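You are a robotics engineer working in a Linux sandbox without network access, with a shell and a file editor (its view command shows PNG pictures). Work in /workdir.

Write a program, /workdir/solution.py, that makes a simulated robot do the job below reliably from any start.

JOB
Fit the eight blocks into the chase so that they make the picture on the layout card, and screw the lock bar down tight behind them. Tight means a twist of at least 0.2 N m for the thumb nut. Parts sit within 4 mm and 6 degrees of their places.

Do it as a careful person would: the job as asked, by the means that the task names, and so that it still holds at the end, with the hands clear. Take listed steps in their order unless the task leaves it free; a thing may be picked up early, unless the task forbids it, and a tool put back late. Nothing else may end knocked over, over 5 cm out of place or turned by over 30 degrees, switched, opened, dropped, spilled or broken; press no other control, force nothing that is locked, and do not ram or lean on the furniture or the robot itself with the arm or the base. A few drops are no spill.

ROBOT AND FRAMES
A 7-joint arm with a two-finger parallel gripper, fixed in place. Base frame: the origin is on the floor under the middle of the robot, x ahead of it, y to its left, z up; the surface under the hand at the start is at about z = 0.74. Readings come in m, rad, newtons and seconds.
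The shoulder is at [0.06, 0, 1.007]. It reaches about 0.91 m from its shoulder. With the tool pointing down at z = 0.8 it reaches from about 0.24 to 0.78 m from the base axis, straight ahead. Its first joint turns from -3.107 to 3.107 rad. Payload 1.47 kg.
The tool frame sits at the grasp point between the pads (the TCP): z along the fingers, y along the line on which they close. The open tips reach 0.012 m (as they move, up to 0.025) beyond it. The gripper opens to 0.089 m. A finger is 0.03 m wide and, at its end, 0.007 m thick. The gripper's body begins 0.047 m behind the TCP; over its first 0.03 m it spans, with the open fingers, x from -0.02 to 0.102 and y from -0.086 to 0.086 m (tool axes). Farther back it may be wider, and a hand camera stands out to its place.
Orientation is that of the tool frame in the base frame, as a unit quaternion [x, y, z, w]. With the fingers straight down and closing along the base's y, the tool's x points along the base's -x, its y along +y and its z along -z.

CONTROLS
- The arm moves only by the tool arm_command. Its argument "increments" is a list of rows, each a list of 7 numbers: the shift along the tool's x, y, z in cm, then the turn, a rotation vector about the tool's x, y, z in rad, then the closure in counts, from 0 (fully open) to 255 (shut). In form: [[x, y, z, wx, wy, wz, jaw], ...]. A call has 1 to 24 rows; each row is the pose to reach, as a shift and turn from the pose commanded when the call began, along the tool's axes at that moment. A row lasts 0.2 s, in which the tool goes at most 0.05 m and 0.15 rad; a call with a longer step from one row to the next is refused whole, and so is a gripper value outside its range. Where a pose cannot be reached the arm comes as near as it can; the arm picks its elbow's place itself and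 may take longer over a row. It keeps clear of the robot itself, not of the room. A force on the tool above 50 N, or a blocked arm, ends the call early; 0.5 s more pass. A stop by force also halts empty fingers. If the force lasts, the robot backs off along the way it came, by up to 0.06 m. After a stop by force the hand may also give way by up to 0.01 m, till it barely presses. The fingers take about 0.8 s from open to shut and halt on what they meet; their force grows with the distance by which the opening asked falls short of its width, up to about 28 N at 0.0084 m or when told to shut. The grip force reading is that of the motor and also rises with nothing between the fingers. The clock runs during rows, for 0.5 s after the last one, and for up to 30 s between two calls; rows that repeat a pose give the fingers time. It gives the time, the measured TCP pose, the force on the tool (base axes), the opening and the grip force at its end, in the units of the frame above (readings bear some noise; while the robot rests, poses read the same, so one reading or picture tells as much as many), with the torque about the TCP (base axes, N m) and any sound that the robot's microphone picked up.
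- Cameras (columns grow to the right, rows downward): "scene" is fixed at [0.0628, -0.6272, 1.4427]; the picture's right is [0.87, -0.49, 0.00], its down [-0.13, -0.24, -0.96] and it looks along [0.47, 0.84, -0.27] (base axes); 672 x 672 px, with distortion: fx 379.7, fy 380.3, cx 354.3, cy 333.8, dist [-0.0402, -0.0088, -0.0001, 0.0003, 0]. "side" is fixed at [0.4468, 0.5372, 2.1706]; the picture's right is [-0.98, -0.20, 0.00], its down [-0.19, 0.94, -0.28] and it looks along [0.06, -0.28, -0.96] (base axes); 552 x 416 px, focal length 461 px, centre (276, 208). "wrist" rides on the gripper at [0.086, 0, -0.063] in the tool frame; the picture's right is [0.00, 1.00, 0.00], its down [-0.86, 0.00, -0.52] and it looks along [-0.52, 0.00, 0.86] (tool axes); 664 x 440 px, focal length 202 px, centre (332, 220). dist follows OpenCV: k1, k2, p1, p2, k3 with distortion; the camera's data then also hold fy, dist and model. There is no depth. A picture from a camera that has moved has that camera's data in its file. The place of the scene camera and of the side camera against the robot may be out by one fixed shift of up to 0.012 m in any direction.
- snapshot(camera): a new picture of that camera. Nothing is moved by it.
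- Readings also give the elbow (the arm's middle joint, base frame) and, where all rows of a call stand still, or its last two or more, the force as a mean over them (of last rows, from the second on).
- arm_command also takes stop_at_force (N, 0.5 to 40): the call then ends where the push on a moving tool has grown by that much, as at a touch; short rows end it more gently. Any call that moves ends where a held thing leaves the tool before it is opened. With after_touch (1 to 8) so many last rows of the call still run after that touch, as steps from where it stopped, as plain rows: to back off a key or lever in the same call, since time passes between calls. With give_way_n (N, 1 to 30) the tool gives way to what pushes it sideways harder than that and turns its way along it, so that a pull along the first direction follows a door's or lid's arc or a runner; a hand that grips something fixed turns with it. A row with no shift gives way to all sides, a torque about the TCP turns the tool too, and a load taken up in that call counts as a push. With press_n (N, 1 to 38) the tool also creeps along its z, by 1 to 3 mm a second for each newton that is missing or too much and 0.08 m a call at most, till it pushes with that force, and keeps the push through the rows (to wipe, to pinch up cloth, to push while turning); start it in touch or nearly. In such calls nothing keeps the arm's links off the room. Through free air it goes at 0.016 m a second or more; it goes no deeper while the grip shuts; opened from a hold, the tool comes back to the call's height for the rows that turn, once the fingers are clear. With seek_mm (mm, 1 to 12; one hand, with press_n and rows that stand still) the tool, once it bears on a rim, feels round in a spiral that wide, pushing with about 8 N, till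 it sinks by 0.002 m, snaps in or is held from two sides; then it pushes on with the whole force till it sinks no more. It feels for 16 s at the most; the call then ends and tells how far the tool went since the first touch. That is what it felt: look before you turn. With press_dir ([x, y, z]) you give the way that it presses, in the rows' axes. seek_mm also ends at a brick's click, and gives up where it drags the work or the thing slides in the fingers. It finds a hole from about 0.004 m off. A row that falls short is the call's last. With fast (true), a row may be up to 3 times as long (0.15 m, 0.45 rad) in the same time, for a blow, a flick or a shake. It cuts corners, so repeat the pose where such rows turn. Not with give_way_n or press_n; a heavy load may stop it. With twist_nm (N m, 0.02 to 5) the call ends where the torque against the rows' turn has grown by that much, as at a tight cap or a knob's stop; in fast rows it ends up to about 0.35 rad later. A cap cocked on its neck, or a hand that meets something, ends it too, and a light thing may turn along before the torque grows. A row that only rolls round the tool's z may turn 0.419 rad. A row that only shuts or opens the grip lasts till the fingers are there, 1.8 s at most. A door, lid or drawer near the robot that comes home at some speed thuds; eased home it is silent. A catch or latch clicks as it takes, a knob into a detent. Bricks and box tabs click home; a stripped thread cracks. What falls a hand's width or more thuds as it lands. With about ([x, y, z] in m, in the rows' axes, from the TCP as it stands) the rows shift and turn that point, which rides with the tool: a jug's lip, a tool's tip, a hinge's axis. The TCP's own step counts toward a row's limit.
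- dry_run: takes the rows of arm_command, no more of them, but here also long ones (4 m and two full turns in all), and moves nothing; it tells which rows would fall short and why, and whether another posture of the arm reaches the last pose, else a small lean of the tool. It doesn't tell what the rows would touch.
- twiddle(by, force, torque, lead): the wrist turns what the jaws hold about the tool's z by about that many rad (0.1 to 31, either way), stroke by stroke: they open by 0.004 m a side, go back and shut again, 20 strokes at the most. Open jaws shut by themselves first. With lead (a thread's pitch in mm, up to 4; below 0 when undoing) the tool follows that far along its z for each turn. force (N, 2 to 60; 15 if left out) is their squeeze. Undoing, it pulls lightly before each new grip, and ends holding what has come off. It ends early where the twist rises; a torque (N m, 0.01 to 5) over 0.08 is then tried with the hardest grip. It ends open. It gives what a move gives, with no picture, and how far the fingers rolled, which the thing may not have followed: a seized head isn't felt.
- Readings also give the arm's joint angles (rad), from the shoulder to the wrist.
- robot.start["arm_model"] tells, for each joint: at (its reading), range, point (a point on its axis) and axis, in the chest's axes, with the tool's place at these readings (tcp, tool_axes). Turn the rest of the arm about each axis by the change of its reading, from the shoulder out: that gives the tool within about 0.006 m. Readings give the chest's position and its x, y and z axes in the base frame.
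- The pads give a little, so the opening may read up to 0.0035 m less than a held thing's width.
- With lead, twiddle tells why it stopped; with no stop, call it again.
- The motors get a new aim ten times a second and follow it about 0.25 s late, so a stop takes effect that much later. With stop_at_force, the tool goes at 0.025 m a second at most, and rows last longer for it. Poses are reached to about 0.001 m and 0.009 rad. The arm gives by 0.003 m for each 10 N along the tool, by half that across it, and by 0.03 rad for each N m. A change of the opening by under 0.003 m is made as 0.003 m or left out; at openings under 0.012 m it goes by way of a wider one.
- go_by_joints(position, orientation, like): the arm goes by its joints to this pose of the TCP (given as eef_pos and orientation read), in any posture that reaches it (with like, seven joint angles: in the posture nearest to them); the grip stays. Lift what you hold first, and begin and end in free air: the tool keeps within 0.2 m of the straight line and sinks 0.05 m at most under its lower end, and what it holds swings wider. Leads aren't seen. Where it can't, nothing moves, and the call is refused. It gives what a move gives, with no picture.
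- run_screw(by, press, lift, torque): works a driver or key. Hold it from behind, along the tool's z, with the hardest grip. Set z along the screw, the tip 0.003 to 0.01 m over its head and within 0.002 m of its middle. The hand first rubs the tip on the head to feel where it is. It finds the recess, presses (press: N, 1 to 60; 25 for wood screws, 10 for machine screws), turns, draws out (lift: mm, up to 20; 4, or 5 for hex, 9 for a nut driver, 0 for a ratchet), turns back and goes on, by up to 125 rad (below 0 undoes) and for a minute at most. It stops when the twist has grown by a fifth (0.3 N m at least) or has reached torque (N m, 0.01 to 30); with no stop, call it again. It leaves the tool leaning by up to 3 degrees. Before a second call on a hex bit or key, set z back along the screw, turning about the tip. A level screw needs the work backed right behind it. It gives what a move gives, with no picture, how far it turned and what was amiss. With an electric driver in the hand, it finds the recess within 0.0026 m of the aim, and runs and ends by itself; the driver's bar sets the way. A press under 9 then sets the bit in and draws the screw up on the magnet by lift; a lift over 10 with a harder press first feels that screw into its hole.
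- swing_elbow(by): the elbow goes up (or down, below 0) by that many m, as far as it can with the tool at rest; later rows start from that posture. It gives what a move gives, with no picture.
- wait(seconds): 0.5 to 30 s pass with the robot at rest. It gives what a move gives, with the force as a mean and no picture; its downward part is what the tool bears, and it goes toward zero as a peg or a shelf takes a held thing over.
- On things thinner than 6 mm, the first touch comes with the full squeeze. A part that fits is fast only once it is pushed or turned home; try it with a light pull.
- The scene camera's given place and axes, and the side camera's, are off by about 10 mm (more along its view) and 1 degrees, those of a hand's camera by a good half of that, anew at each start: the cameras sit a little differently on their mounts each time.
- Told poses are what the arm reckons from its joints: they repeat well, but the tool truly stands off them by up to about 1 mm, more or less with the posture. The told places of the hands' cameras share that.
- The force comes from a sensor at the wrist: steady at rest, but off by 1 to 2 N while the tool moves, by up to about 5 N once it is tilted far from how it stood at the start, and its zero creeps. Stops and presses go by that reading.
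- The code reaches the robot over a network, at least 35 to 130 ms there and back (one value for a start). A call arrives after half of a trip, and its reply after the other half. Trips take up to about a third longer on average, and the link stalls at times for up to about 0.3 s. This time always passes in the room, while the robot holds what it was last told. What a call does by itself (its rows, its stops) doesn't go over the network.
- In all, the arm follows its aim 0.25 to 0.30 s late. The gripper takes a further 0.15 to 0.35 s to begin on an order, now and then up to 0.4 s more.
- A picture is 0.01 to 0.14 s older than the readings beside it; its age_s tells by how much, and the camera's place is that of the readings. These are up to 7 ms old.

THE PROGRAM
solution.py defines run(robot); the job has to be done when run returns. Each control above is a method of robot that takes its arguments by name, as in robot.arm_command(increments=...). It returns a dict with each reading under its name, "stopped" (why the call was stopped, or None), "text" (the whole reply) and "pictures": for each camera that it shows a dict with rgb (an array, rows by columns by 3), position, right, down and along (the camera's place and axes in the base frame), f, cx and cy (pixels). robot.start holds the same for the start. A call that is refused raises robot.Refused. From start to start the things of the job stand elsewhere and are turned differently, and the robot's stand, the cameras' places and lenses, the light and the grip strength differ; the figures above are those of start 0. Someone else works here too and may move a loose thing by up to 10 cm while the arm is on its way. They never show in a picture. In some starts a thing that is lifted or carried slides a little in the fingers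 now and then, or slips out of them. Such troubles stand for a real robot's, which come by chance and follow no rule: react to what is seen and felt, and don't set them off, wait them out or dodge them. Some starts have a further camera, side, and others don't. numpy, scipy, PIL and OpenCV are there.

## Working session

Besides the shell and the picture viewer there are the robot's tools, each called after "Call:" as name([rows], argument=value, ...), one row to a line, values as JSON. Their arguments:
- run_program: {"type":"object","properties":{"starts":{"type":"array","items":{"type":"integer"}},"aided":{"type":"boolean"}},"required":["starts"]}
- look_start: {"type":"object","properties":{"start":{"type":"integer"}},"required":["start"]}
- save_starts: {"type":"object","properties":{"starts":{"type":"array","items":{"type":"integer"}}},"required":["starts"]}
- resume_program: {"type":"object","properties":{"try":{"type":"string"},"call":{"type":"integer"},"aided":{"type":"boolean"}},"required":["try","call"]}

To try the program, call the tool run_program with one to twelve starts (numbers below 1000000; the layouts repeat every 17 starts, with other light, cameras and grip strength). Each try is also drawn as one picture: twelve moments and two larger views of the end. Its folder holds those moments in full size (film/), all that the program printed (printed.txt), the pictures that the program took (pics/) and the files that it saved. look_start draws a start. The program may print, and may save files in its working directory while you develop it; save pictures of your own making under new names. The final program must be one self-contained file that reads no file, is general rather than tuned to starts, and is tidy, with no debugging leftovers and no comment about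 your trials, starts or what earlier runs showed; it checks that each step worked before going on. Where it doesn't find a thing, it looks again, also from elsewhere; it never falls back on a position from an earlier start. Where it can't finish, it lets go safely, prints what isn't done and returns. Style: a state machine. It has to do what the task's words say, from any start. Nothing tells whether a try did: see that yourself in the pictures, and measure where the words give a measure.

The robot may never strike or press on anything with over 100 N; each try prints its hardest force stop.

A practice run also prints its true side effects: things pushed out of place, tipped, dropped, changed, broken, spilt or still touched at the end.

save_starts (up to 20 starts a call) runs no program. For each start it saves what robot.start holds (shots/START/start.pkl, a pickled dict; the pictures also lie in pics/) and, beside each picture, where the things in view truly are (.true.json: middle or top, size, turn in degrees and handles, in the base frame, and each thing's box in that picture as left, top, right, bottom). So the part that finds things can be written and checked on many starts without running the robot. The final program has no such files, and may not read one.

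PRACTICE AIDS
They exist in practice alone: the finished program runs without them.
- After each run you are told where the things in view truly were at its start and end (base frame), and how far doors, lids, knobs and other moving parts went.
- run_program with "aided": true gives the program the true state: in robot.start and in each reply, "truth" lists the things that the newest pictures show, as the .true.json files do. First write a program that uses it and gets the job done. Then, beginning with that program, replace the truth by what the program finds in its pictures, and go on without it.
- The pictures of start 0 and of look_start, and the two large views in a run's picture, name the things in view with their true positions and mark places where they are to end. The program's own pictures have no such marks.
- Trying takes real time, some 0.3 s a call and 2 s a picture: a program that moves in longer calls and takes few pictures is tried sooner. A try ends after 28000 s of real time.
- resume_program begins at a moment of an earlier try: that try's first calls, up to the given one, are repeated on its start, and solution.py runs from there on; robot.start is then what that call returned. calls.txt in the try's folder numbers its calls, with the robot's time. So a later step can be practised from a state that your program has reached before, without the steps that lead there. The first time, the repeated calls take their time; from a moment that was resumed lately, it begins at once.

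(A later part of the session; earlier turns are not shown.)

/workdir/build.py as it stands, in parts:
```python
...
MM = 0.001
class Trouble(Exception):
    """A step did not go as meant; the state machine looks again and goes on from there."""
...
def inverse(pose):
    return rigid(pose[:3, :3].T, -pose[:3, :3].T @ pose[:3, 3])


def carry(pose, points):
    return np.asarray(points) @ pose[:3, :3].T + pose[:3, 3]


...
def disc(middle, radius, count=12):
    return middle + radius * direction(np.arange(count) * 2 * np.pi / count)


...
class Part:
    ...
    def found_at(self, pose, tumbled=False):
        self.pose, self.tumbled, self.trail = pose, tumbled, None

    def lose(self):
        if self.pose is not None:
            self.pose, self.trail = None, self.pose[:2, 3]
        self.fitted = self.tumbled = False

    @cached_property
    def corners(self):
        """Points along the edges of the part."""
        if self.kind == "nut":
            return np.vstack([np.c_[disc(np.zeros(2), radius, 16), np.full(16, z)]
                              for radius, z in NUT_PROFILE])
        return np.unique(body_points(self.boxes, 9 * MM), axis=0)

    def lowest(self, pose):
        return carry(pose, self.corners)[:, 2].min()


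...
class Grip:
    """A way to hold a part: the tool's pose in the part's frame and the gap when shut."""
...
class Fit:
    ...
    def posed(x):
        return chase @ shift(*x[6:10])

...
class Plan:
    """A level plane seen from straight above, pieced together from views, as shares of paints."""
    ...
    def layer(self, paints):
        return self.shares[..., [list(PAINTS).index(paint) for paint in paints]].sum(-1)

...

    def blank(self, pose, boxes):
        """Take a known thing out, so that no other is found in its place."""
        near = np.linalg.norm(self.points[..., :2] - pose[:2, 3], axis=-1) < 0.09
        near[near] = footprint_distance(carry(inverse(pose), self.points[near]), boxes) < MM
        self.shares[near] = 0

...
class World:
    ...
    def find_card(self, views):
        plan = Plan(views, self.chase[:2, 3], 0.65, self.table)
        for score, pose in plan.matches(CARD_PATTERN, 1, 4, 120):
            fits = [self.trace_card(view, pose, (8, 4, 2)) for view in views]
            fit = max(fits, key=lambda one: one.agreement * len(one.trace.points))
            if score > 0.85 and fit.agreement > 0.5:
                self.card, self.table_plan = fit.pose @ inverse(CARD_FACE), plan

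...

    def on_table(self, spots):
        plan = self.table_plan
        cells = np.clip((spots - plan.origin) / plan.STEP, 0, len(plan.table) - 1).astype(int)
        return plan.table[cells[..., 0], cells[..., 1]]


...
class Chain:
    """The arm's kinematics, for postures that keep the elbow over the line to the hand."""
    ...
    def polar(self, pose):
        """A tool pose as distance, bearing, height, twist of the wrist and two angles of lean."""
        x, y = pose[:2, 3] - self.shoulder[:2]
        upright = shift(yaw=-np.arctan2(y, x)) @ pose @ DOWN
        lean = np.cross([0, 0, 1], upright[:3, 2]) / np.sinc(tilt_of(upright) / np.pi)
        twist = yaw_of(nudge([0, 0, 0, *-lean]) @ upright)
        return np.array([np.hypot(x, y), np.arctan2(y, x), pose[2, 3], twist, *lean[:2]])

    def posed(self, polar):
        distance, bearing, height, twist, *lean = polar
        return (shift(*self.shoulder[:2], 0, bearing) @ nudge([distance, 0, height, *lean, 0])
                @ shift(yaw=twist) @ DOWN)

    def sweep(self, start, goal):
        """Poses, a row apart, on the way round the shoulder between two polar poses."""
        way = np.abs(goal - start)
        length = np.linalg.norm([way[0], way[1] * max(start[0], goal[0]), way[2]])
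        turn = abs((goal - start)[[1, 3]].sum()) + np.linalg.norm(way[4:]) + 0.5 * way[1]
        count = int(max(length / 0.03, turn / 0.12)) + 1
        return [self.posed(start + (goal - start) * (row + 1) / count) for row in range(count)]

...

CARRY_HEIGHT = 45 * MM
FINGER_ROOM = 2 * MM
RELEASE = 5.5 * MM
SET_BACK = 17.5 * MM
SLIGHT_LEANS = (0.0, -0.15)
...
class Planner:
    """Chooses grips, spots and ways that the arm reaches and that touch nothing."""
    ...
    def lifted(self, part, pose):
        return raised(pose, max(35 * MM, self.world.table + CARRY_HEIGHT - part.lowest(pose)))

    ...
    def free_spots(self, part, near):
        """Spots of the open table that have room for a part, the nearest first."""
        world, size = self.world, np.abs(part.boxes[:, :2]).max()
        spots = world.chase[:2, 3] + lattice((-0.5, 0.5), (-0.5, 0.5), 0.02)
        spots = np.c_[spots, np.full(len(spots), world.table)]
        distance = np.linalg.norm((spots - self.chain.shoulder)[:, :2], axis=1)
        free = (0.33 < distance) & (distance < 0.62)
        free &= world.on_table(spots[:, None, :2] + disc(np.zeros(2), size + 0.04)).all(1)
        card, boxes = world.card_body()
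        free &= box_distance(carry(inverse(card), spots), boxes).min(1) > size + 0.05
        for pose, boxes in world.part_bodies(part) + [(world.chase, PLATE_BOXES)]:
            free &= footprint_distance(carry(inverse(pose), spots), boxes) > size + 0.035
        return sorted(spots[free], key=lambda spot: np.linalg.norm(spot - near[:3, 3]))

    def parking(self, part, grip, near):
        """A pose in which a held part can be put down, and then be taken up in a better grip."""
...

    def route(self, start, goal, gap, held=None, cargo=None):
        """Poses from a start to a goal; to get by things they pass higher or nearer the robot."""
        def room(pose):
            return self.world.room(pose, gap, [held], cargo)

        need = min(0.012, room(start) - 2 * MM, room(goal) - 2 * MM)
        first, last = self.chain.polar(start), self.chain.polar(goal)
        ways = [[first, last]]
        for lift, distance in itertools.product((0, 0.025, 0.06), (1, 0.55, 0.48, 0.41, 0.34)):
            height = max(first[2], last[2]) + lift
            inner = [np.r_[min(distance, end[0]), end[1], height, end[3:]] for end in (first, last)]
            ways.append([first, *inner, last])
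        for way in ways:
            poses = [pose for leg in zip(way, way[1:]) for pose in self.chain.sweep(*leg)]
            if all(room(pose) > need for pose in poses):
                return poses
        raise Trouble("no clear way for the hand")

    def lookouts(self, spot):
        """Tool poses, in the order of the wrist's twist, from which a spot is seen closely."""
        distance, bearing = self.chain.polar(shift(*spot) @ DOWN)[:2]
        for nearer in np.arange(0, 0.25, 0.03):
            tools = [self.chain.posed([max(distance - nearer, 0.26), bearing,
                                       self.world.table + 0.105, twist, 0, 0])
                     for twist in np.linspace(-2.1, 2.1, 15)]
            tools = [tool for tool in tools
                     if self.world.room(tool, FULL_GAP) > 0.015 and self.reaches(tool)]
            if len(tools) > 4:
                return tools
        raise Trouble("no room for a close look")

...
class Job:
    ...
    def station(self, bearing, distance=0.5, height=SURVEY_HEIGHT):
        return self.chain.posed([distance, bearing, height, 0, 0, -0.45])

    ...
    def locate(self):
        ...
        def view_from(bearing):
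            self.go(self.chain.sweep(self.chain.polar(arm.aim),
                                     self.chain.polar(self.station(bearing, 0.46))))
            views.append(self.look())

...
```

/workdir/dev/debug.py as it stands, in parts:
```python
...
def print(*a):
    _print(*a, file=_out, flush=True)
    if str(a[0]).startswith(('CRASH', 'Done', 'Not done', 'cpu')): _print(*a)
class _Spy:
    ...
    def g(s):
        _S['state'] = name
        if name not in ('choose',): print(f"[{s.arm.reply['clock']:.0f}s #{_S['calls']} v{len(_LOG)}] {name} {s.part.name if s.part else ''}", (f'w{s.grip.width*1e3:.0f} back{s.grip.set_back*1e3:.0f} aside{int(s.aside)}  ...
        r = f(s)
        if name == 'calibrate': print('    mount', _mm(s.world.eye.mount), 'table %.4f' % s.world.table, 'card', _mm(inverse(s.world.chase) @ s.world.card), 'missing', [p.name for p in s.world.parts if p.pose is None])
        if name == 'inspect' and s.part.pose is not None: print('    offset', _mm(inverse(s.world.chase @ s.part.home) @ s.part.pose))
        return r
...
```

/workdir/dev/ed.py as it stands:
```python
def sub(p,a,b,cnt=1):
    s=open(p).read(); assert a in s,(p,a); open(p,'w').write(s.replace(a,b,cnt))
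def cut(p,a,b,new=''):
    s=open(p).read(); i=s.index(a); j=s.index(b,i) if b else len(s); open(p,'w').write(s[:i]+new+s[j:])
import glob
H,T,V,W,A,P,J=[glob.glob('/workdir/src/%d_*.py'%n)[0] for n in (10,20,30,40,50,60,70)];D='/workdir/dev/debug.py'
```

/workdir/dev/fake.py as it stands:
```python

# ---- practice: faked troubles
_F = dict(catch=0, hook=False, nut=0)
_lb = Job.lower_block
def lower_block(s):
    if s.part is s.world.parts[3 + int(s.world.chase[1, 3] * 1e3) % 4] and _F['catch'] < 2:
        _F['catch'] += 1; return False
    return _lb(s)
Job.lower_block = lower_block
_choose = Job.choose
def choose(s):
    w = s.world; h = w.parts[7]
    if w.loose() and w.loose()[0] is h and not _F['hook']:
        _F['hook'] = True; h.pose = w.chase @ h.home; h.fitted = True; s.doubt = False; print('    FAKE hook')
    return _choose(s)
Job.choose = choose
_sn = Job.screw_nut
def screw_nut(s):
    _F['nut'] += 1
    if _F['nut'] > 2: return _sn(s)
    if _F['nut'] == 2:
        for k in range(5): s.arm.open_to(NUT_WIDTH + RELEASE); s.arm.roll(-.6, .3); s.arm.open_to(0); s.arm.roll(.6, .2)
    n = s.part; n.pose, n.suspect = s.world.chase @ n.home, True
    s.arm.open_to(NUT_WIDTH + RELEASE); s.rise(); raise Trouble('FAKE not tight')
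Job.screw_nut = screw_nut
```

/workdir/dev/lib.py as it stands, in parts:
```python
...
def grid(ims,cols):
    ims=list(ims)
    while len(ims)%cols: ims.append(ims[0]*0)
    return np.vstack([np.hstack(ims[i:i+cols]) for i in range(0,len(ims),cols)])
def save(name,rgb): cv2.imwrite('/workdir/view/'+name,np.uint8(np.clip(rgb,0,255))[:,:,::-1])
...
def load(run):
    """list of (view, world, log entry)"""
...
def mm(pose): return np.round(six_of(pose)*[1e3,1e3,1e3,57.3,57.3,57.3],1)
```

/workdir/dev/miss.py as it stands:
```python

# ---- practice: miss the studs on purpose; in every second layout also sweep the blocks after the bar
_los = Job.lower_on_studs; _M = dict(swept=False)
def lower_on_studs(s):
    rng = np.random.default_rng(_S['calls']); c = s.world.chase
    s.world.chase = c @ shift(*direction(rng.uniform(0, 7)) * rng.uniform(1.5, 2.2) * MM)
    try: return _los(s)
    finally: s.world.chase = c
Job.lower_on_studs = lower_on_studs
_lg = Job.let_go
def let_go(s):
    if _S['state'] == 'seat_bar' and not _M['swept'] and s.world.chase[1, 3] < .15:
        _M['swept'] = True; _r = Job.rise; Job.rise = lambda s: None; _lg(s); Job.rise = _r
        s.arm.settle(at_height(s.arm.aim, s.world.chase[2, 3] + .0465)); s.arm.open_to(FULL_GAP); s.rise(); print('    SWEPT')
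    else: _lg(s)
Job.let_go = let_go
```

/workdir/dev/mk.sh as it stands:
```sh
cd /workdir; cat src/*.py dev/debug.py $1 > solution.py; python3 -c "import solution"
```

```bash
cd /workdir/dev && cat > t30.py <<'E'
# how near the table's edge do carries go
from lib import *
start=pickle.load(open(sorted(glob.glob('/workdir/shots/*/start.pkl'))[0],'rb'))
chain=Chain(start);ims=[]
for r in sorted(sum([glob.glob('/workdir/runs/%s_*'%b) for b in sys.argv[1:]],[])):
    V=load(os.path.basename(r))
    w=[v for v in V if v.tag=='approach'][0].w
    ov=[v for v in V if v.tag=='locate']
    for v in ov: v.eye=w.eye
    w.find_card(ov);plan=Plan(ov,w.chase[:2,3],0.65,w.table)
    D=cv2.distanceTransform(plan.table,cv2.DIST_L2,5)*plan.STEP
    im=np.dstack([plan.table*60,plan.table*60+plan.layer(['table'])*80,plan.seen*90]).astype(np.uint8).copy()
    out=[]
    for a,b in zip(V,V[1:]):
        if a.tag=='grasp' and b.tag in('bring','set_aside'):
            ww=b.w;ww.__dict__.update({k:v for k,v in w.__dict__.items() if k.startswith('table_')});P=Planner(ww,chain);hold=b.l['hold'];part=b.part
            s=P.lifted(part,a.tool@hold)@inverse(hold)
            try: poses=P.route(s,b.tool,b.l['gap'],part,carry(hold,part.corners))
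            except Trouble: out.append('none');continue
            c=np.int32((np.array([s]+poses)[:,:2,3]-plan.origin)/plan.STEP)
            d=D[c[:,0],c[:,1]]
            cv2.polylines(im,[c[:,::-1].copy()],False,(255,255,0) if part.kind=='nut' else (255,255,255) if b.tag=='bring' else (255,0,0),1)
            out.append('%s%s%d/%d'%(part.kind[0] if part.kind!='block' else '','*'*(b.tag!='bring'),d.min()*100,d[0]*100))
    print(r[-8:],*out);ims.append(im[100:550,100:550])
save('edge.png',grid(ims,4))
E
python3 t30.py 027
```

```text
start112 4/4 14/19 14/16 15/29 17/33 14/14 22/28 8/8 7/7 b22/22 n25/25 n28/35
start113 14/21 14/26 16/29 17/26 9/9 23/29 17/17 8/8 b22/22 n7/7 n7/7
start114 14/17 14/30 15/19 17/25 9/9 23/34 10/10 14/14 b9/9 n28/30 n*5/9 n6/6
start115 9/9 13/23 15/24 17/24 5/5 21/24 6/6 8/8 b16/16 n*5/14 n6/6 n*18/23 n19/19
start116 4/4 13/30 15/17 17/29 10/10 22/24 *8/9 7/7 9/9 b21/21 n22/22 n27/29
start117 10/10 14/19 15/23 17/29 8/8 22/25 10/10 8/8 b25/25 n7/7 n10/10
start118 12/12 9/9 15/21 17/24 11/11 21/21 14/14 7/7 b8/23 n*17/17 n13/18 n17/28
start119 13/13 14/25 15/21 18/24 6/6 22/24 9/9 9/9 b*9/12 b10/10 n15/15 n20/30
start120 14/16 14/18 15/22 17/23 9/9 22/29 9/9 14/14 b26/26 n28/31 n16/16
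start121 13/13 14/27 15/27 17/28 14/14 22/25 13/13 11/11 b25/25 n26/29 n*22/22 n22/22
start122 7/7 10/10 13/13 17/19 13/13 22/36 5/5 21/21 b23/23 n15/15 n27/30
start123 6/6 14/14 15/20 17/20 7/7 22/32 8/8 8/8 b12/12 n17/17 n23/23
```

View /workdir/view/edge.png

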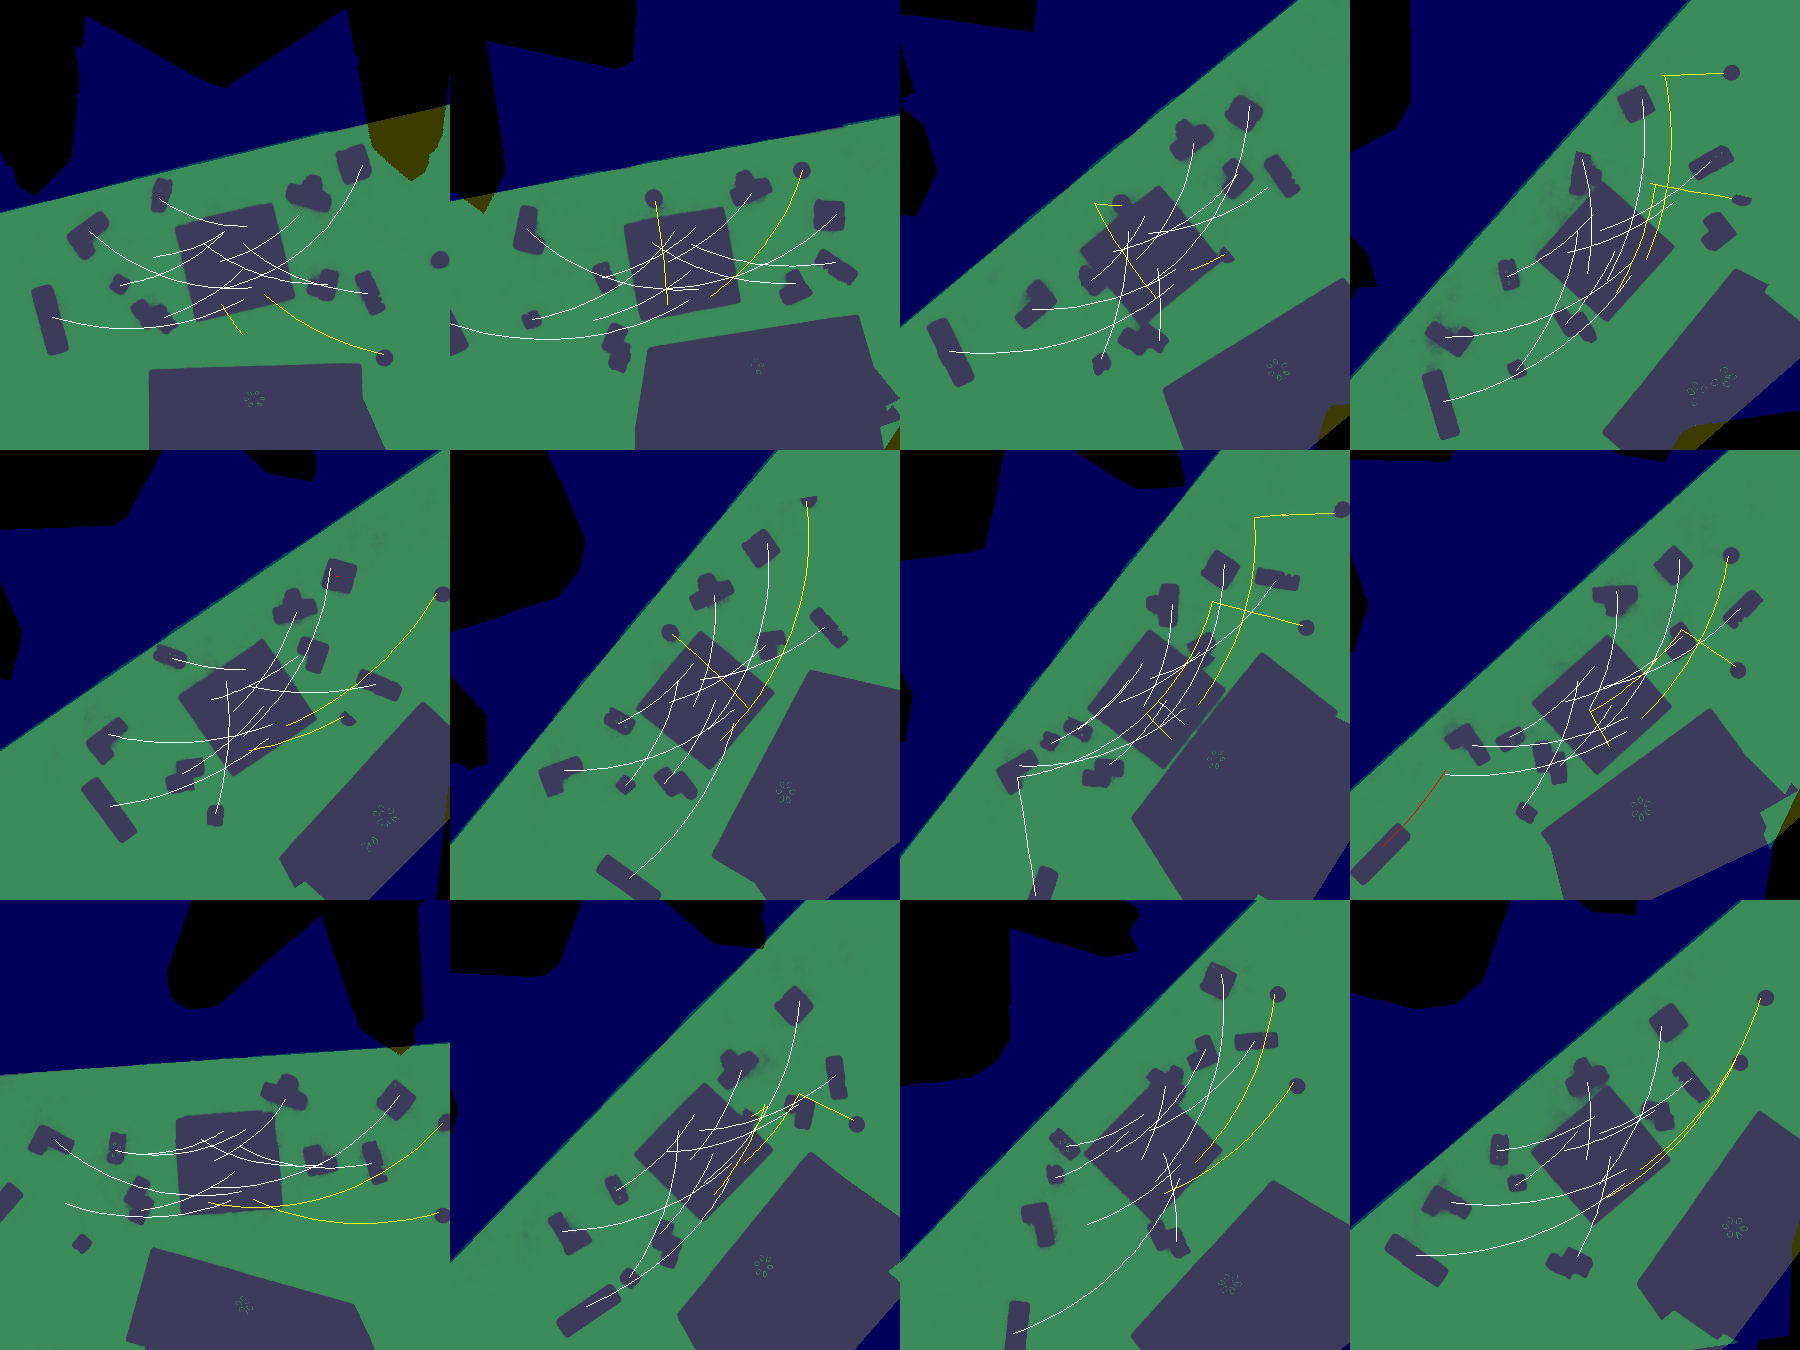

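```bash
cd /workdir && grep -n "on_table\|table_plan" src/*.py dev/lib.py dev/d*.py && cd dev && cat > e50.py <<'E'
from ed import *
sub(W,'''    def on_table(self, spots):
        plan = self.table_plan
        cells = np.clip((spots - plan.origin) / plan.STEP, 0, len(plan.table) - 1).astype(int)
        return plan.table[cells[..., 0], cells[..., 1]]
''','''    def inland(self, spots):
        """How far spots lie inside the edge of the table; 0 for those that are not on it."""
        plan = self.table_plan
        cells = np.clip((spots - plan.origin) / plan.STEP, 0, len(plan.table) - 1).astype(int)
        return plan.inland[cells[..., 0], cells[..., 1]]
''')
sub(V,'''    def blank(self, pose, boxes):''','''    @cached_property
    def inland(self):
        return cv2.distanceTransform(self.table, cv2.DIST_L2, 5) * self.STEP

    def blank(self, pose, boxes):''')
sub(P,'''        """Spots of the open table that have room for a part, the nearest first."""''',
'''        """Spots of the open table that have room for a part: near ones, far from its edge, first."""''')
sub(P,'''        free = (0.33 < distance) & (distance < 0.62)
        free &= world.on_table(spots[:, None, :2] + disc(np.zeros(2), size + 0.04)).all(1)
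''','''        inland = world.inland(spots[:, :2])
        free = (0.33 < distance) & (distance < 0.62) & (inland > size + 0.04)
''')
sub(P,'''        return sorted(spots[free], key=lambda spot: np.linalg.norm(spot - near[:3, 3]))
''','''        cost = np.linalg.norm(spots - near[:3, 3], axis=1) + 4 * np.maximum(0, BRINK - inland)
        return spots[free][np.argsort(cost[free])]
''')
sub(P,'''CARRY_HEIGHT = 45 * MM
''','''CARRY_HEIGHT = 45 * MM
CARRY_STEP = 10 * MM
BRINK = 0.16
''')
cut(P,'    def route(self','    def lookouts','''    def route(self, start, goal, gap, held=None, cargo=None):
        """Poses from a start to a goal; to get by things they pass higher or nearer the robot.

        A part that falls rolls on at the speed it had, so it goes slowly and shuns the table's edge.
        """
        def room(pose):
            return self.world.room(pose, gap, [held], cargo)

        def inland(way):
            spots = np.array([self.chain.posed(corner)[:2, 3] for corner in way])
            return round(min(BRINK, self.world.inland(spots).min()), 2)

        need = min(0.012, room(start) - 2 * MM, room(goal) - 2 * MM)
        first, last = self.chain.polar(start), self.chain.polar(goal)
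        ways = [[first, last]]
        for slant, lift, distance in itertools.product((0, 0.25, 0.5), (0, 0.025, 0.06),
                                                       (1, 0.55, 0.48, 0.41, 0.34)):
            height = max(first[2], last[2]) + lift
            inner = [np.r_[min(distance, end[0]), end[1], height, end[3:]] for end in (first, last)]
            inner[0][1] += slant * (last[1] - first[1])
            ways.append([first, *inner, last])
        for way in sorted(ways, key=inland, reverse=True) if held else ways:
            poses = [pose for leg in zip(way, way[1:])
                     for pose in self.chain.sweep(*leg, CARRY_STEP if held else FREE_STEP)]
            if all(room(pose) > need for pose in poses):
                return poses
        raise Trouble("no clear way for the hand")

''')
sub(P,'CARRY_STEP = 10 * MM\n','CARRY_STEP, FREE_STEP = 10 * MM, 30 * MM\n')
sub(A,'def sweep(self, start, goal):','def sweep(self, start, goal, step):')
sub(A,'length / 0.03','length / step')
sub(J,'self.chain.polar(self.station(bearing, 0.46))))','self.chain.polar(self.station(bearing, 0.46)), FREE_STEP))')
E
python3 e50.py; cd ..; grep -n "on_table" -B6 -A6 src/45_tumble.py; awk 'length>100' src/*.py; grep -n "sweep(" src/*.py dev/d*.py dev/miss.py dev/fake.py
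```

```text
src/40_world.py:20:        self.table_plan = None
src/40_world.py:101:                self.card, self.table_plan = fit.pose @ inverse(CARD_FACE), plan
src/40_world.py:245:    def on_table(self, spots):
src/40_world.py:246:        plan = self.table_plan
src/45_tumble.py:23:                  * world.on_table((camera + self.depth[..., None] * rays)[..., :2]))
src/60_plan.py:139:        free &= world.on_table(spots[:, None, :2] + disc(np.zeros(2), size + 0.04)).all(1)
dev/lib.py:42:        w.table_plan=l.get('plan') or (out[-1].w.table_plan if out else None)
17-        pixels = np.stack(np.meshgrid(*map(np.arange, view.size)), -1)
18-        camera = view.pose[:3, 3]
19-        rays = np.dstack([(pixels - view.centre) / view.focal, np.ones(pixels.shape[:2])])
20-        rays = rays @ view.pose[:3, :3].T
21-        self.depth = (world.table - camera[2]) / np.minimum(rays[..., 2], -0.01)
22-        usable = (view.open_pixels([world.card_body()])
23:                  * world.on_table((camera + self.depth[..., None] * rays)[..., :2]))
24-        known = suits[..., 0].copy()
25-        for part in [None] + [part for part in world.parts if part.pose is not None]:
26-            body = (part.pose, part.boxes) if part else (world.chase, CHASE_BOXES)
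27-            depth = np.full(known.shape, np.inf)
28-            covered = view.open_pixels([body]) < usable
29-            depth[covered] = view.hits(camera + rays[covered], [body])
        """Spots of the open table that have room for a part: near ones, far from its edge, first."""
        A part that falls rolls on at the speed it had, so it goes slowly and shuns the table's edge.
src/50_arm.py:33:    def sweep(self, start, goal, step):
src/60_plan.py:190:                     for pose in self.chain.sweep(*leg, CARRY_STEP if held else FREE_STEP)]
src/70_job.py:100:            self.go(self.chain.sweep(self.chain.polar(arm.aim),
```

```bash
cd /workdir/dev && cat > e51.py <<'E'
from ed import *
U='/workdir/src/45_tumble.py'
sub(U,"* world.on_table((camera + self.depth[..., None] * rays)[..., :2]))","* (world.inland((camera + self.depth[..., None] * rays)[..., :2]) > 0))")
sub(P,'''"""Spots of the open table that have room for a part: near ones, far from its edge, first."""''','''"""Spots of the open table with room for a part; near ones well inside its edge first."""''')
sub(P,"A part that falls rolls on at the speed it had, so it goes slowly and shuns the table's edge.","A part that falls rolls on, so it is carried slowly and well inside the table's edge.")
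E
python3 e51.py; awk 'length>100' ../src/*.py
python3 - <<'E'
s=open('t30.py').read()
s=s.replace("            try: poses=P.route(s,b.tool,","            goal=b.tool\n            if b.tag=='set_aside':\n                g=Grip(inverse(hold),b.l['width'],0);t=time.time();goal=P.lifted(part,P.parking(part,g,s))@g.tool;out.append('(%.1fs)'%(time.time()-t))\n            try: poses=P.route(s,goal,")
open('t30.py','w').write(s)
E
python3 t30.py 023; python3 t30.py 027
```

```text
start100 10/10 14/19 15/22 17/29 8/8 22/25 10/10 7/7 b25/25 n7/7 n8/8
start101 12/12 9/9 15/21 17/24 11/11 21/21 14/14 7/7 b19/23 (0.0s) n*17/17 n18/18 n17/28
start102 13/13 13/25 15/21 18/18 6/6 22/24 9/9 9/9 (0.9s) b*12/12 b10/10 n20/29 n15/15
start103 14/16 14/33 15/22 17/23 9/9 22/29 9/9 13/13 b21/26 n28/31 n16/16 n28/35
start104 7/7 14/27 15/27 17/28 14/14 22/25 13/13 11/11 b25/25 n25/25 (0.0s) n*22/22 n22/22
start105 7/7 10/10 13/13 17/19 12/12 22/28 5/5 15/15 b23/23 n15/15 n27/30
start106 6/6 14/14 15/20 16/20 7/7 22/33 16/16 8/8 b12/12 n17/17 n23/23
start107 9/9 14/21 15/27 17/31 16/16 23/29 12/12 11/11 b22/22 (0.0s) n*15/27 n14/14 n5/5
start108 4/4 14/22 15/19 18/27 8/8 22/22 9/9 10/10 b15/15 (0.0s) n*17/22 n18/18 n18/18
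start109 14/15 14/19 15/22 17/23 9/9 22/32 12/12 7/7 b15/15 n27/27 n28/32
start110 14/22 14/22 15/32 17/24 14/14 22/32 4/4 12/12 b17/17 (0.0s) n*27/27 n28/28 n27/32
start111 6/6 14/21 15/24 17/27 15/15 22/30 (1.0s) *7/7 6/6 12/12 (0.9s) b*15/21 b13/13 (0.0s) n*20/20 n26/26 n21/28
start112 4/4 14/19 14/16 15/29 17/33 14/14 22/28 8/8 7/7 b22/22 none n28/35
start113 14/21 14/26 16/29 17/26 9/9 23/29 17/17 8/8 b22/22 n7/7 n7/7
start114 14/17 14/30 15/19 17/25 9/9 23/34 10/10 14/14 b9/9 n28/30 (0.0s) n*9/9 n6/6
start115 9/9 13/23 15/24 17/24 5/5 21/24 6/6 8/8 b16/16 (0.0s) n*14/14 n6/6 (0.0s) n*18/23 n19/19
start116 4/4 13/30 15/17 17/29 10/10 22/24 (1.0s) *9/9 7/7 9/9 b21/21 n22/22 n27/29
start117 10/10 14/19 15/23 17/29 8/8 22/25 10/10 8/8 b25/25 n7/7 n10/10
start118 12/12 9/9 15/21 17/24 11/11 21/21 14/14 7/7 b19/23 (0.0s) n*17/17 n18/18 n17/28
start119 13/13 14/25 15/21 18/24 6/6 22/24 9/9 9/9 (0.8s) b*12/12 b10/10 n15/15 n20/30
start120 14/16 14/18 15/22 17/23 9/9 22/29 9/9 14/14 b26/26 n28/31 n16/16
start121 13/13 14/27 15/27 17/28 14/14 22/25 13/13 11/11 b25/25 n26/29 (0.0s) n*22/22 n22/22
start122 7/7 10/10 13/13 17/19 13/13 22/36 5/5 21/21 b23/23 n15/15 n27/30
start123 6/6 14/14 15/20 17/20 7/7 22/32 8/8 8/8 b12/12 n17/17 n23/23
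```

View /workdir/view/edge.png

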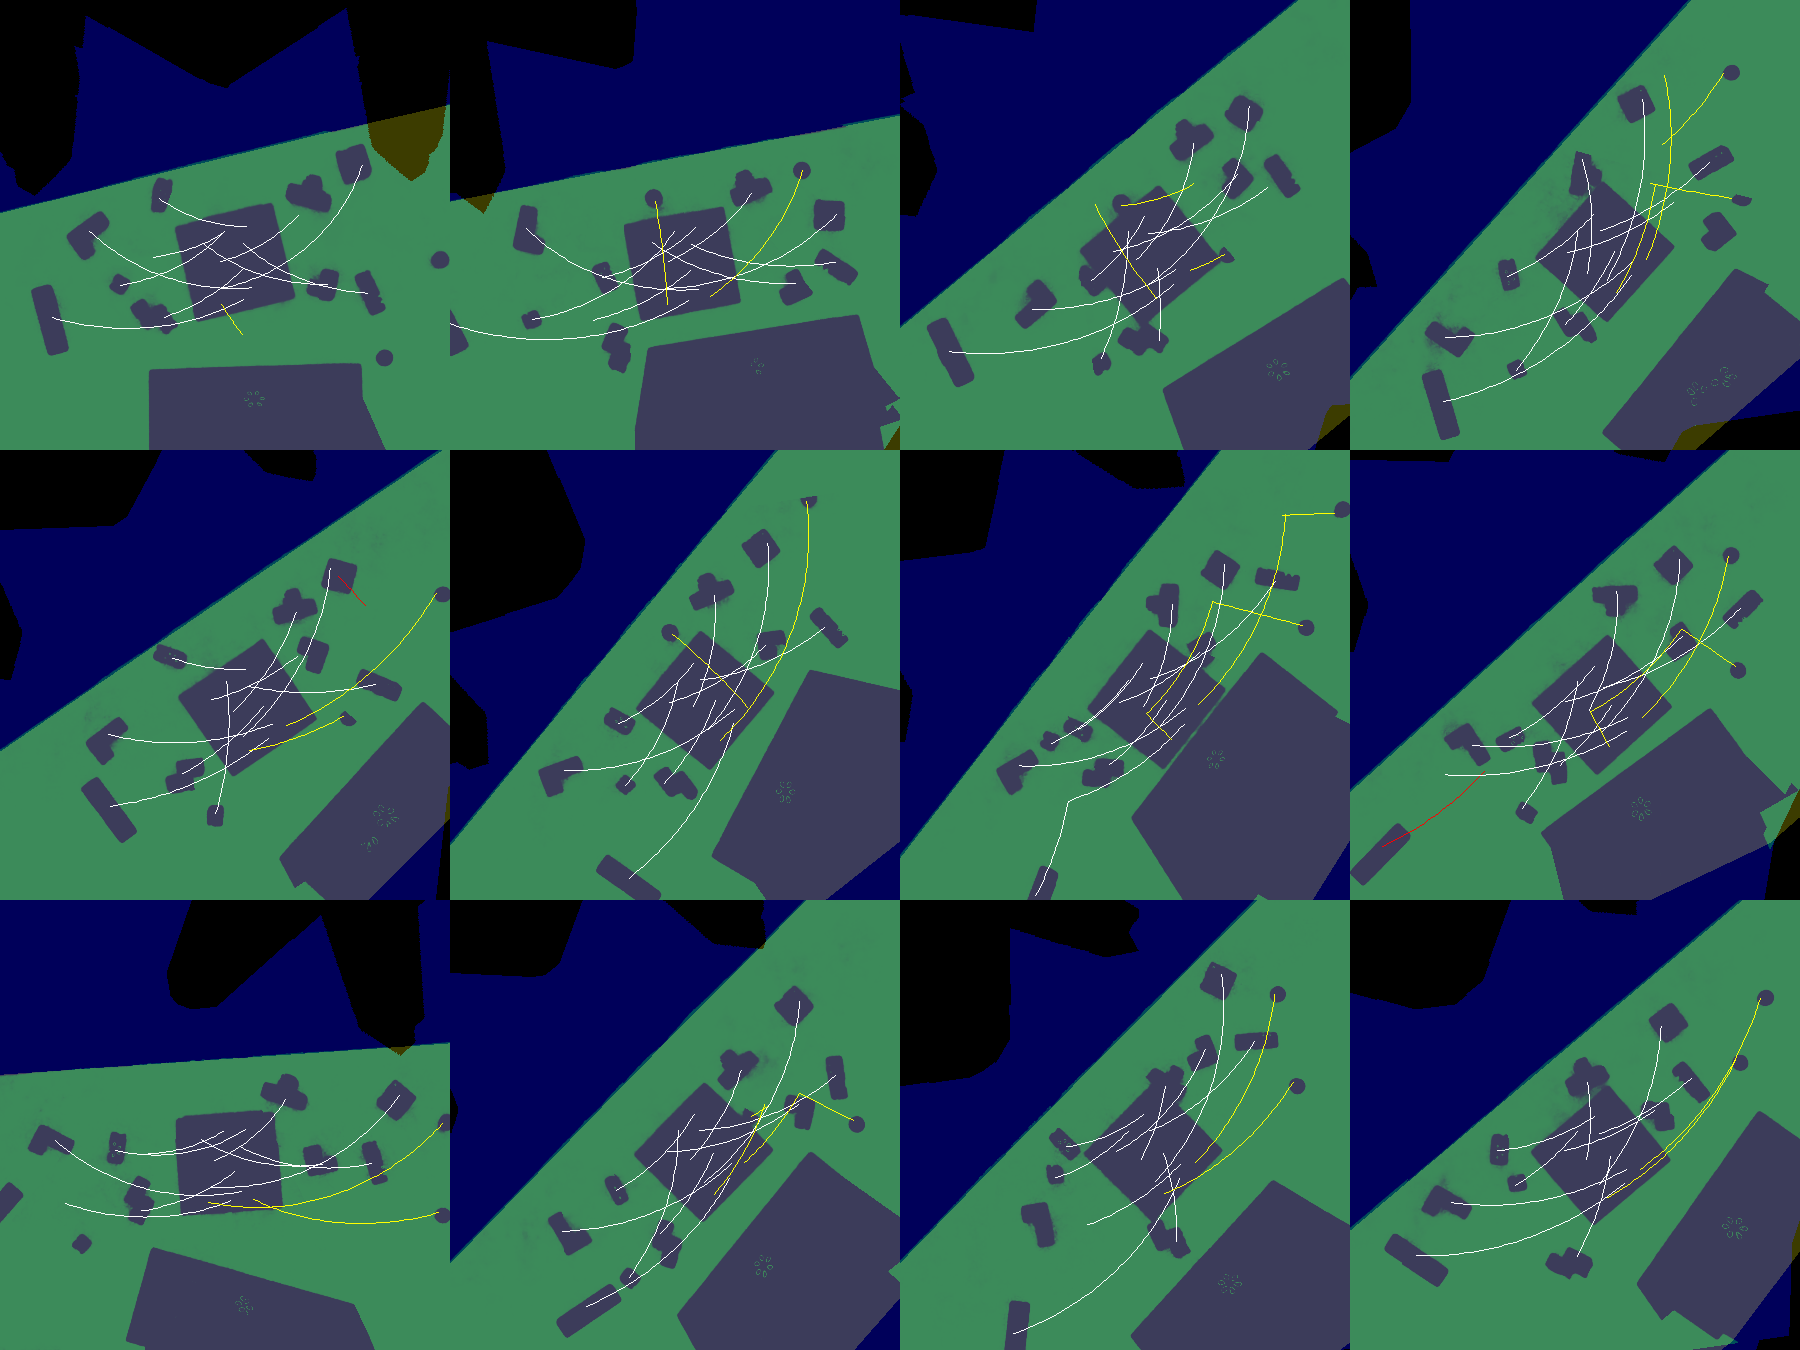

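```bash
cd /workdir/dev && cat > t31.py <<'E'
from lib import *
start=pickle.load(open(sorted(glob.glob('/workdir/shots/*/start.pkl'))[0],'rb'))
chain=Chain(start)
V=load('027_start112')
for a,b in zip(V,V[1:]):
    if a.tag=='grasp' and b.tag=='bring' and b.part.kind=='nut':
        ww=b.w;P=Planner(ww,chain);hold=b.l['hold'];part=b.part
        s=P.lifted(part,a.tool@hold)@inverse(hold);cargo=carry(hold,part.corners)
        f,l=chain.polar(s),chain.polar(b.tool);print(f,l,ww.room(s,b.l['gap'],[part],cargo),ww.room(b.tool,b.l['gap'],[part],cargo))
        print([(p.name,np.round(carry(inverse(ww.chase),p.pose[:3,3])*1e3)) for p in ww.parts[8:]], mm(inverse(ww.chase)@ww.card))
        print([round(ww.room(p,b.l['gap'],[part],cargo)*1e3) for p in chain.sweep(f,l,0.01)])
        for lift,d in itertools.product((0,0.025,.06),(1,.55,.41)):
            h=max(f[2],l[2])+lift
            way=[f]+[np.r_[min(d,e[0]),e[1],h,e[3:]] for e in(f,l)]+[l]
            print(lift,d,[min(round(ww.room(p,b.l['gap'],[part],cargo)*1e3,1) for p in chain.sweep(*leg,0.01)) for leg in zip(way,way[1:])])
        break
E
python3 t31.py
```

```text
[ 0.651  0.53   0.819 -0.53   0.001 -0.003] [ 0.452  0.202  0.831 -1.535 -0.003  0.   ] 0.015006286400447964 0.02
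[('lock bar', array([  0., 154.,  -0.])), ('left thumb nut', array([-248.,  325.,  -10.])), ('right thumb nut', array([-394.,  169.,  -10.]))] [  8.8 288.2 -10.   -0.    0.  -11.1]
[1, -13, -15, -15, -11, -13, -9, -5, -1, 3, 8, 13, 19, 20, 20, 20, 20, 20, 20, 20, 20, 20, 20, 20, 20, 20, 20, 20, 20, 20]
0 1 [np.float64(15.0), np.float64(-12.6), np.float64(20.0)]
0 0.55 [np.float64(2.3), np.float64(20.0), np.float64(20.0)]
0 0.41 [np.float64(1.8), np.float64(20.0), np.float64(20.0)]
0.025 1 [np.float64(15.0), np.float64(-2.0), np.float64(20.0)]
0.025 0.55 [np.float64(3.6), np.float64(20.0), np.float64(20.0)]
0.025 0.41 [np.float64(2.2), np.float64(20.0), np.float64(20.0)]
0.06 1 [np.float64(15.0), np.float64(11.8), np.float64(20.0)]
0.06 0.55 [np.float64(5.2), np.float64(20.0), np.float64(20.0)]
0.06 0.41 [np.float64(3.1), np.float64(20.0), np.float64(20.0)]
```

```bash
cd /workdir/dev && cat > e52.py <<'E'
from ed import *
cut(P,'    def route(self','    def lookouts','''    def ways(self, start, goal):
        """The corners of ways from a start to a goal: direct, then higher or nearer the robot."""
        first, last = self.chain.polar(start), self.chain.polar(goal)
        yield [first, last]
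        for slant, lift, distance in itertools.product((0, 0.25, 0.5, -0.25), (0, 0.025, 0.06),
                                                       (1, 0.55, 0.48, 0.41, 0.34)):
            height = max(first[2], last[2]) + lift
            inner = [np.r_[min(distance, end[0]), end[1], height, end[3:]] for end in (first, last)]
            inner[0][1] += slant * (last[1] - first[1])
            yield [first, *inner, last]

    def route(self, start, goal, gap, held=None, cargo=None):
        """Poses from a start to a goal that pass by everything, with ample room if there is any.

        A part that falls rolls on, so it is carried slowly and well inside the table's edge.
        """
        def room(pose):
            return self.world.room(pose, gap, [held], cargo)

        def inland(way):
            spots = np.array([self.chain.posed(corner)[:2, 3] for corner in way])
            return round(min(BRINK, self.world.inland(spots).min()), 2)

        def poses(way, step):
            return [pose for leg in zip(way, way[1:]) for pose in self.chain.sweep(*leg, step)]

        ways = list(self.ways(start, goal))
        if held:
            ways.sort(key=inland, reverse=True)
        at_ends = min(room(start), room(goal)) - 2 * MM
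        for need, way in itertools.product((0.012, FINGER_ROOM), ways):
            if all(room(pose) > min(need, at_ends) for pose in poses(way, CARRY_STEP)):
                return poses(way, CARRY_STEP if held else FREE_STEP)
        raise Trouble("no clear way for the hand")

''')
E
python3 e52.py; awk 'length>100' ../src/*.py; python3 t30.py 027 | head -3
cat > t32.py <<'E'
# all free travels between consecutive views: any failing / slow?
from lib import *
start=pickle.load(open(sorted(glob.glob('/workdir/shots/*/start.pkl'))[0],'rb'))
chain=Chain(start)
for r in sorted(sum([glob.glob('/workdir/runs/%s_*'%b) for b in sys.argv[1:]],[])):
    V=load(os.path.basename(r));out=[]
    for a,b in zip(V,V[1:]):
        if b.tag in('approach','hunt','review','survey') and a.tag in('inspect','review','hunt','approach','survey','calibrate'):
            P=Planner(b.w,chain);t=time.time()
            try: n=len(P.route(a.tool,b.tool,a.l['gap']))
            except Trouble: out.append('none');continue
            if time.time()-t>.3: out.append('%s %.1fs'%(b.tag,time.time()-t))
    print(r[-8:],out,end=' ')
E
python3 t32.py 023 027 021 022
```

```text
start112 4/4 14/19 14/16 15/29 17/33 14/14 22/28 8/8 7/7 b22/22 n25/25 n28/35
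start113 14/21 14/26 16/29 17/26 9/9 23/29 17/17 8/8 b22/22 n7/7 n7/7
start114 14/17 14/30 15/19 17/25 9/9 23/34 10/10 14/14 b9/9 n28/30 (0.0s) n*9/9 n6/6
1_start0 [] 1_start2 [] 1_start4 [] 1_start5 [] 1_start6 [] 1_start7 [] 1_start8 [] 1_start9 [] _start10 [] _start11 [] _start12 [] _start13 [] _start14 [] _start15 [] _start16 [] _start35 [] _start37 [] start100 [] start101 [] start102 [] start103 [] start104 [] start105 [] start106 [] start107 [] start108 [] start109 [] start110 [] start111 [] start112 ['approach 0.6s'] start113 [] start114 [] start115 [] start116 [] start117 [] start118 [] start119 [] start120 [] start121 [] start122 [] start123 [] 
```

```bash
cd /workdir && grep -h -B14 -A16 "caught on" runs/027_*/dbg.txt | cut -c1-170
```

```text
    #334 arm_ [ 0.9  2.8  2.  -0.  -0.1 -0.2] F[-1.7 -0.3 -0.2] gap 77.8 
    #337 arm_ [ 0.1 -1.2  2.5  0.4 -0.2 -0.1] F[ 0.2  1.1 -0.5] gap 77.8 TOUCH
    #338 arm_ [ 0.  -1.2  0.1 -0.2  0.  -0.1] F[0.5 0.2 0.4] gap 77.8 TOUCH
[400s #340 v44] inspect branch block  
    offset [ 0.1 -1.1 -0.3  0.   0.  -0.2]
[402s #343 v45] approach zigzag block  
[407s #346 v46] grasp zigzag block w52 back18 aside0 tumbled0 [-3.9  0.  35. ] y[-0. -1.  0.] lean -0 tilt 0 q [-0.   0.6  0.4  1.6 -0.3  0.9 -1.3]
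    #348 arm_ [207.2  37.6  25.1  -0.1  -0.2 154.1] F[-0.1  0.3  0. ] gap 65.5 
[417s #353 v48] bring zigzag block  
    hold True change [-0.4 -0.1 -0.2  0.   0.2 -0. ]
[427s #361 v49] seat_block zigzag block  q [ 0.7  0.5 -0.   1.9  0.   0.8  1.6]
    #364 arm_ [-2.7 17.6 12.8  0.1  0.2  0.1] F[-0.1  0.7  0. ] gap 51.5 
    #365 arm_ [ 0.1 17.1 12.8  0.1  0.5  0.1] F[-2.9  0.3 -0.2] gap 51.5 
    #369 arm_ [-0.2 17.9  7.5  0.4 -0.2 -0.1] F[0.3 0.5 0.3] gap 51.5 TOUCH
Trouble: the zigzag block caught on the way down
[437s #369 v49] recover zigzag block  
[439s #371 v49] bring zigzag block  
    hold True change [-0.1 -0.  -6.8 -0.   1.9 -0.1]
[440s #373 v50] seat_block zigzag block  q [ 0.7  0.5 -0.   1.9  0.   0.8  1.6]
    #376 arm_ [-1.9 17.2 12.  -0.2 -0.1 -0.2] F[ 0.3  0.4 -0.1] gap 51.5 
    #377 arm_ [ 0.6 17.3 13.1 -0.2  0.1 -0.2] F[-0.9 -0.2  0. ] gap 51.5 
    #381 arm_ [-0.3 16.6  1.8 -0.2 -0.1 -0.1] F[-0.   0.5 -0.3] gap 51.5 
    #382 arm_ [-1.  16.1  1.6 -0.3 -0.3 -0.2] F[ 2.6 -0.4 -0.1] gap 51.5 
    #385 arm_ [-1.1 16.9 -0.4 -0.2 -0.1 -0.2] F[ 0.6 -0.   0.7] gap 51.5 TOUCH
[457s #387 v50] inspect zigzag block  
    offset [-0.8 16.  -0.2  0.   0.   0.1]
[463s #395 v51] push_home zigzag block  
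    #399 arm_ [ 2.3 57.6 29.1  0.2  0.1  0.2] F[0.5 0.2 0. ] gap 0.0 
    #400 arm_ [ 2.  37.8 30.4  0.4 -0.   0.2] F[0.3 1.7 0.1] gap 0.0 TOUCH
    #404 arm_ [ 2.1 41.3 29.2 -0.2  0.1  0.2] F[0.  0.4 0.3] gap 0.0 
[480s #406 v51] inspect zigzag block  
--
    #158 arm_ [ 1.7  2.9 13.4  0.2 -0.1  0.2] F[ 0.7  0.1 -0.6] gap 77.7 
    #159 arm_ [ 1.7  3.   2.2  0.2 -0.1  0.2] F[ 0.1  0.2 -0.6] gap 77.7 
    #160 arm_ [-0.7  3.2  2.1  0.2 -0.1  0.2] F[ 0.8  0.5 -0.5] gap 77.7 TOUCH
    #161 arm_ [-0.6 -0.7  2.6  0.3 -0.2 -0.1] F[ 0.1  1.  -1. ] gap 77.7 TOUCH
    #163 arm_ [-0.7 -0.6  0.4 -0.3 -0.  -0.1] F[-0.1  0.3  0.5] gap 77.7 TOUCH
[220s #165 v31] inspect long block  
    offset [-0.6 -0.5 -0.2  0.   0.   0. ]
[226s #173 v32] approach branch block  
[230s #176 v33] grasp branch block w78 back0 aside0 tumbled0 [ 0.  17.1 28.8] y[ 1. -0.  0.] lean -0 tilt 0 q [ 0.7  0.1  0.6  2.5 -0.1  0.6 -0.2]
    #178 arm_ [-196.   -65.7   18.     0.    -0.1  126.3] F[0.1 0.4 0. ] gap 88.4 
[240s #183 v35] bring branch block  
    hold True change [ 0.1 -0.1  0.2 -0.1 -0.1  0. ]
[242s #185 v36] seat_block branch block  q [ 0.5  0.2  0.3  2.3 -0.1  0.7 -0. ]
    #187 arm_ [ 0.3  2.2 23.6 -0.2  0.2 -0.1] F[ 0.1  0.2 -0.1] gap 77.7 TOUCH
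Trouble: the branch block caught on the way down
[244s #187 v36] recover branch block  
[246s #189 v36] bring branch block  
    hold True change [-0.  -0.1  0.2 -0.1 -0.  -0. ]
[248s #191 v37] seat_block branch block  q [ 0.5  0.2  0.3  2.3 -0.1  0.7 -0. ]
    #193 arm_ [ 0.   2.6 13.5  0.2 -0.2  0. ] F[ 0.5  0.4 -0.5] gap 77.7 
    #194 arm_ [-1.   2.3 13.1  0.1 -0.4  0. ] F[ 3.   0.3 -0.2] gap 77.7 
    #197 arm_ [-0.2  2.5  1.7  0.2 -0.2 -0.1] F[ 0.3  0.3 -0.6] gap 77.7 
    #198 arm_ [ 0.4  2.5  1.5  0.2 -0.2  0. ] F[-0.4  0.7 -0.5] gap 77.7 TOUCH
    #200 arm_ [ 0.5 -1.4  3.1  0.1 -0.3  0. ] F[ 0.1  1.3 -0.3] gap 77.7 TOUCH
    #202 arm_ [ 0.  -0.9  0.2  0.1 -0.3  0. ] F[0.2 0.4 0.3] gap 77.7 TOUCH
[264s #204 v37] inspect branch block  
    offset [-0.3 -0.6 -0.3  0.   0.  -0.1]
[266s #207 v38] review zigzag block  
[274s #215 v39] approach zigzag block  
[284s #219 v40] grasp zigzag block w52 back0 aside0 tumbled0 [13. 17. 35.] y[ 1. -0.  0.] lean -0 tilt 0 q [-0.1  0.4  0.6  2.  -0.3  0.8 -2.3]
    #221 arm_ [ 186.     9.4   24.1    0.     0.3 -146.2] F[ 0.6  0.4 -0.2] gap 65.5 
```

```bash
cd /workdir && sh dev/mk.sh && wc -l solution.py
```

```text
2344 solution.py
```

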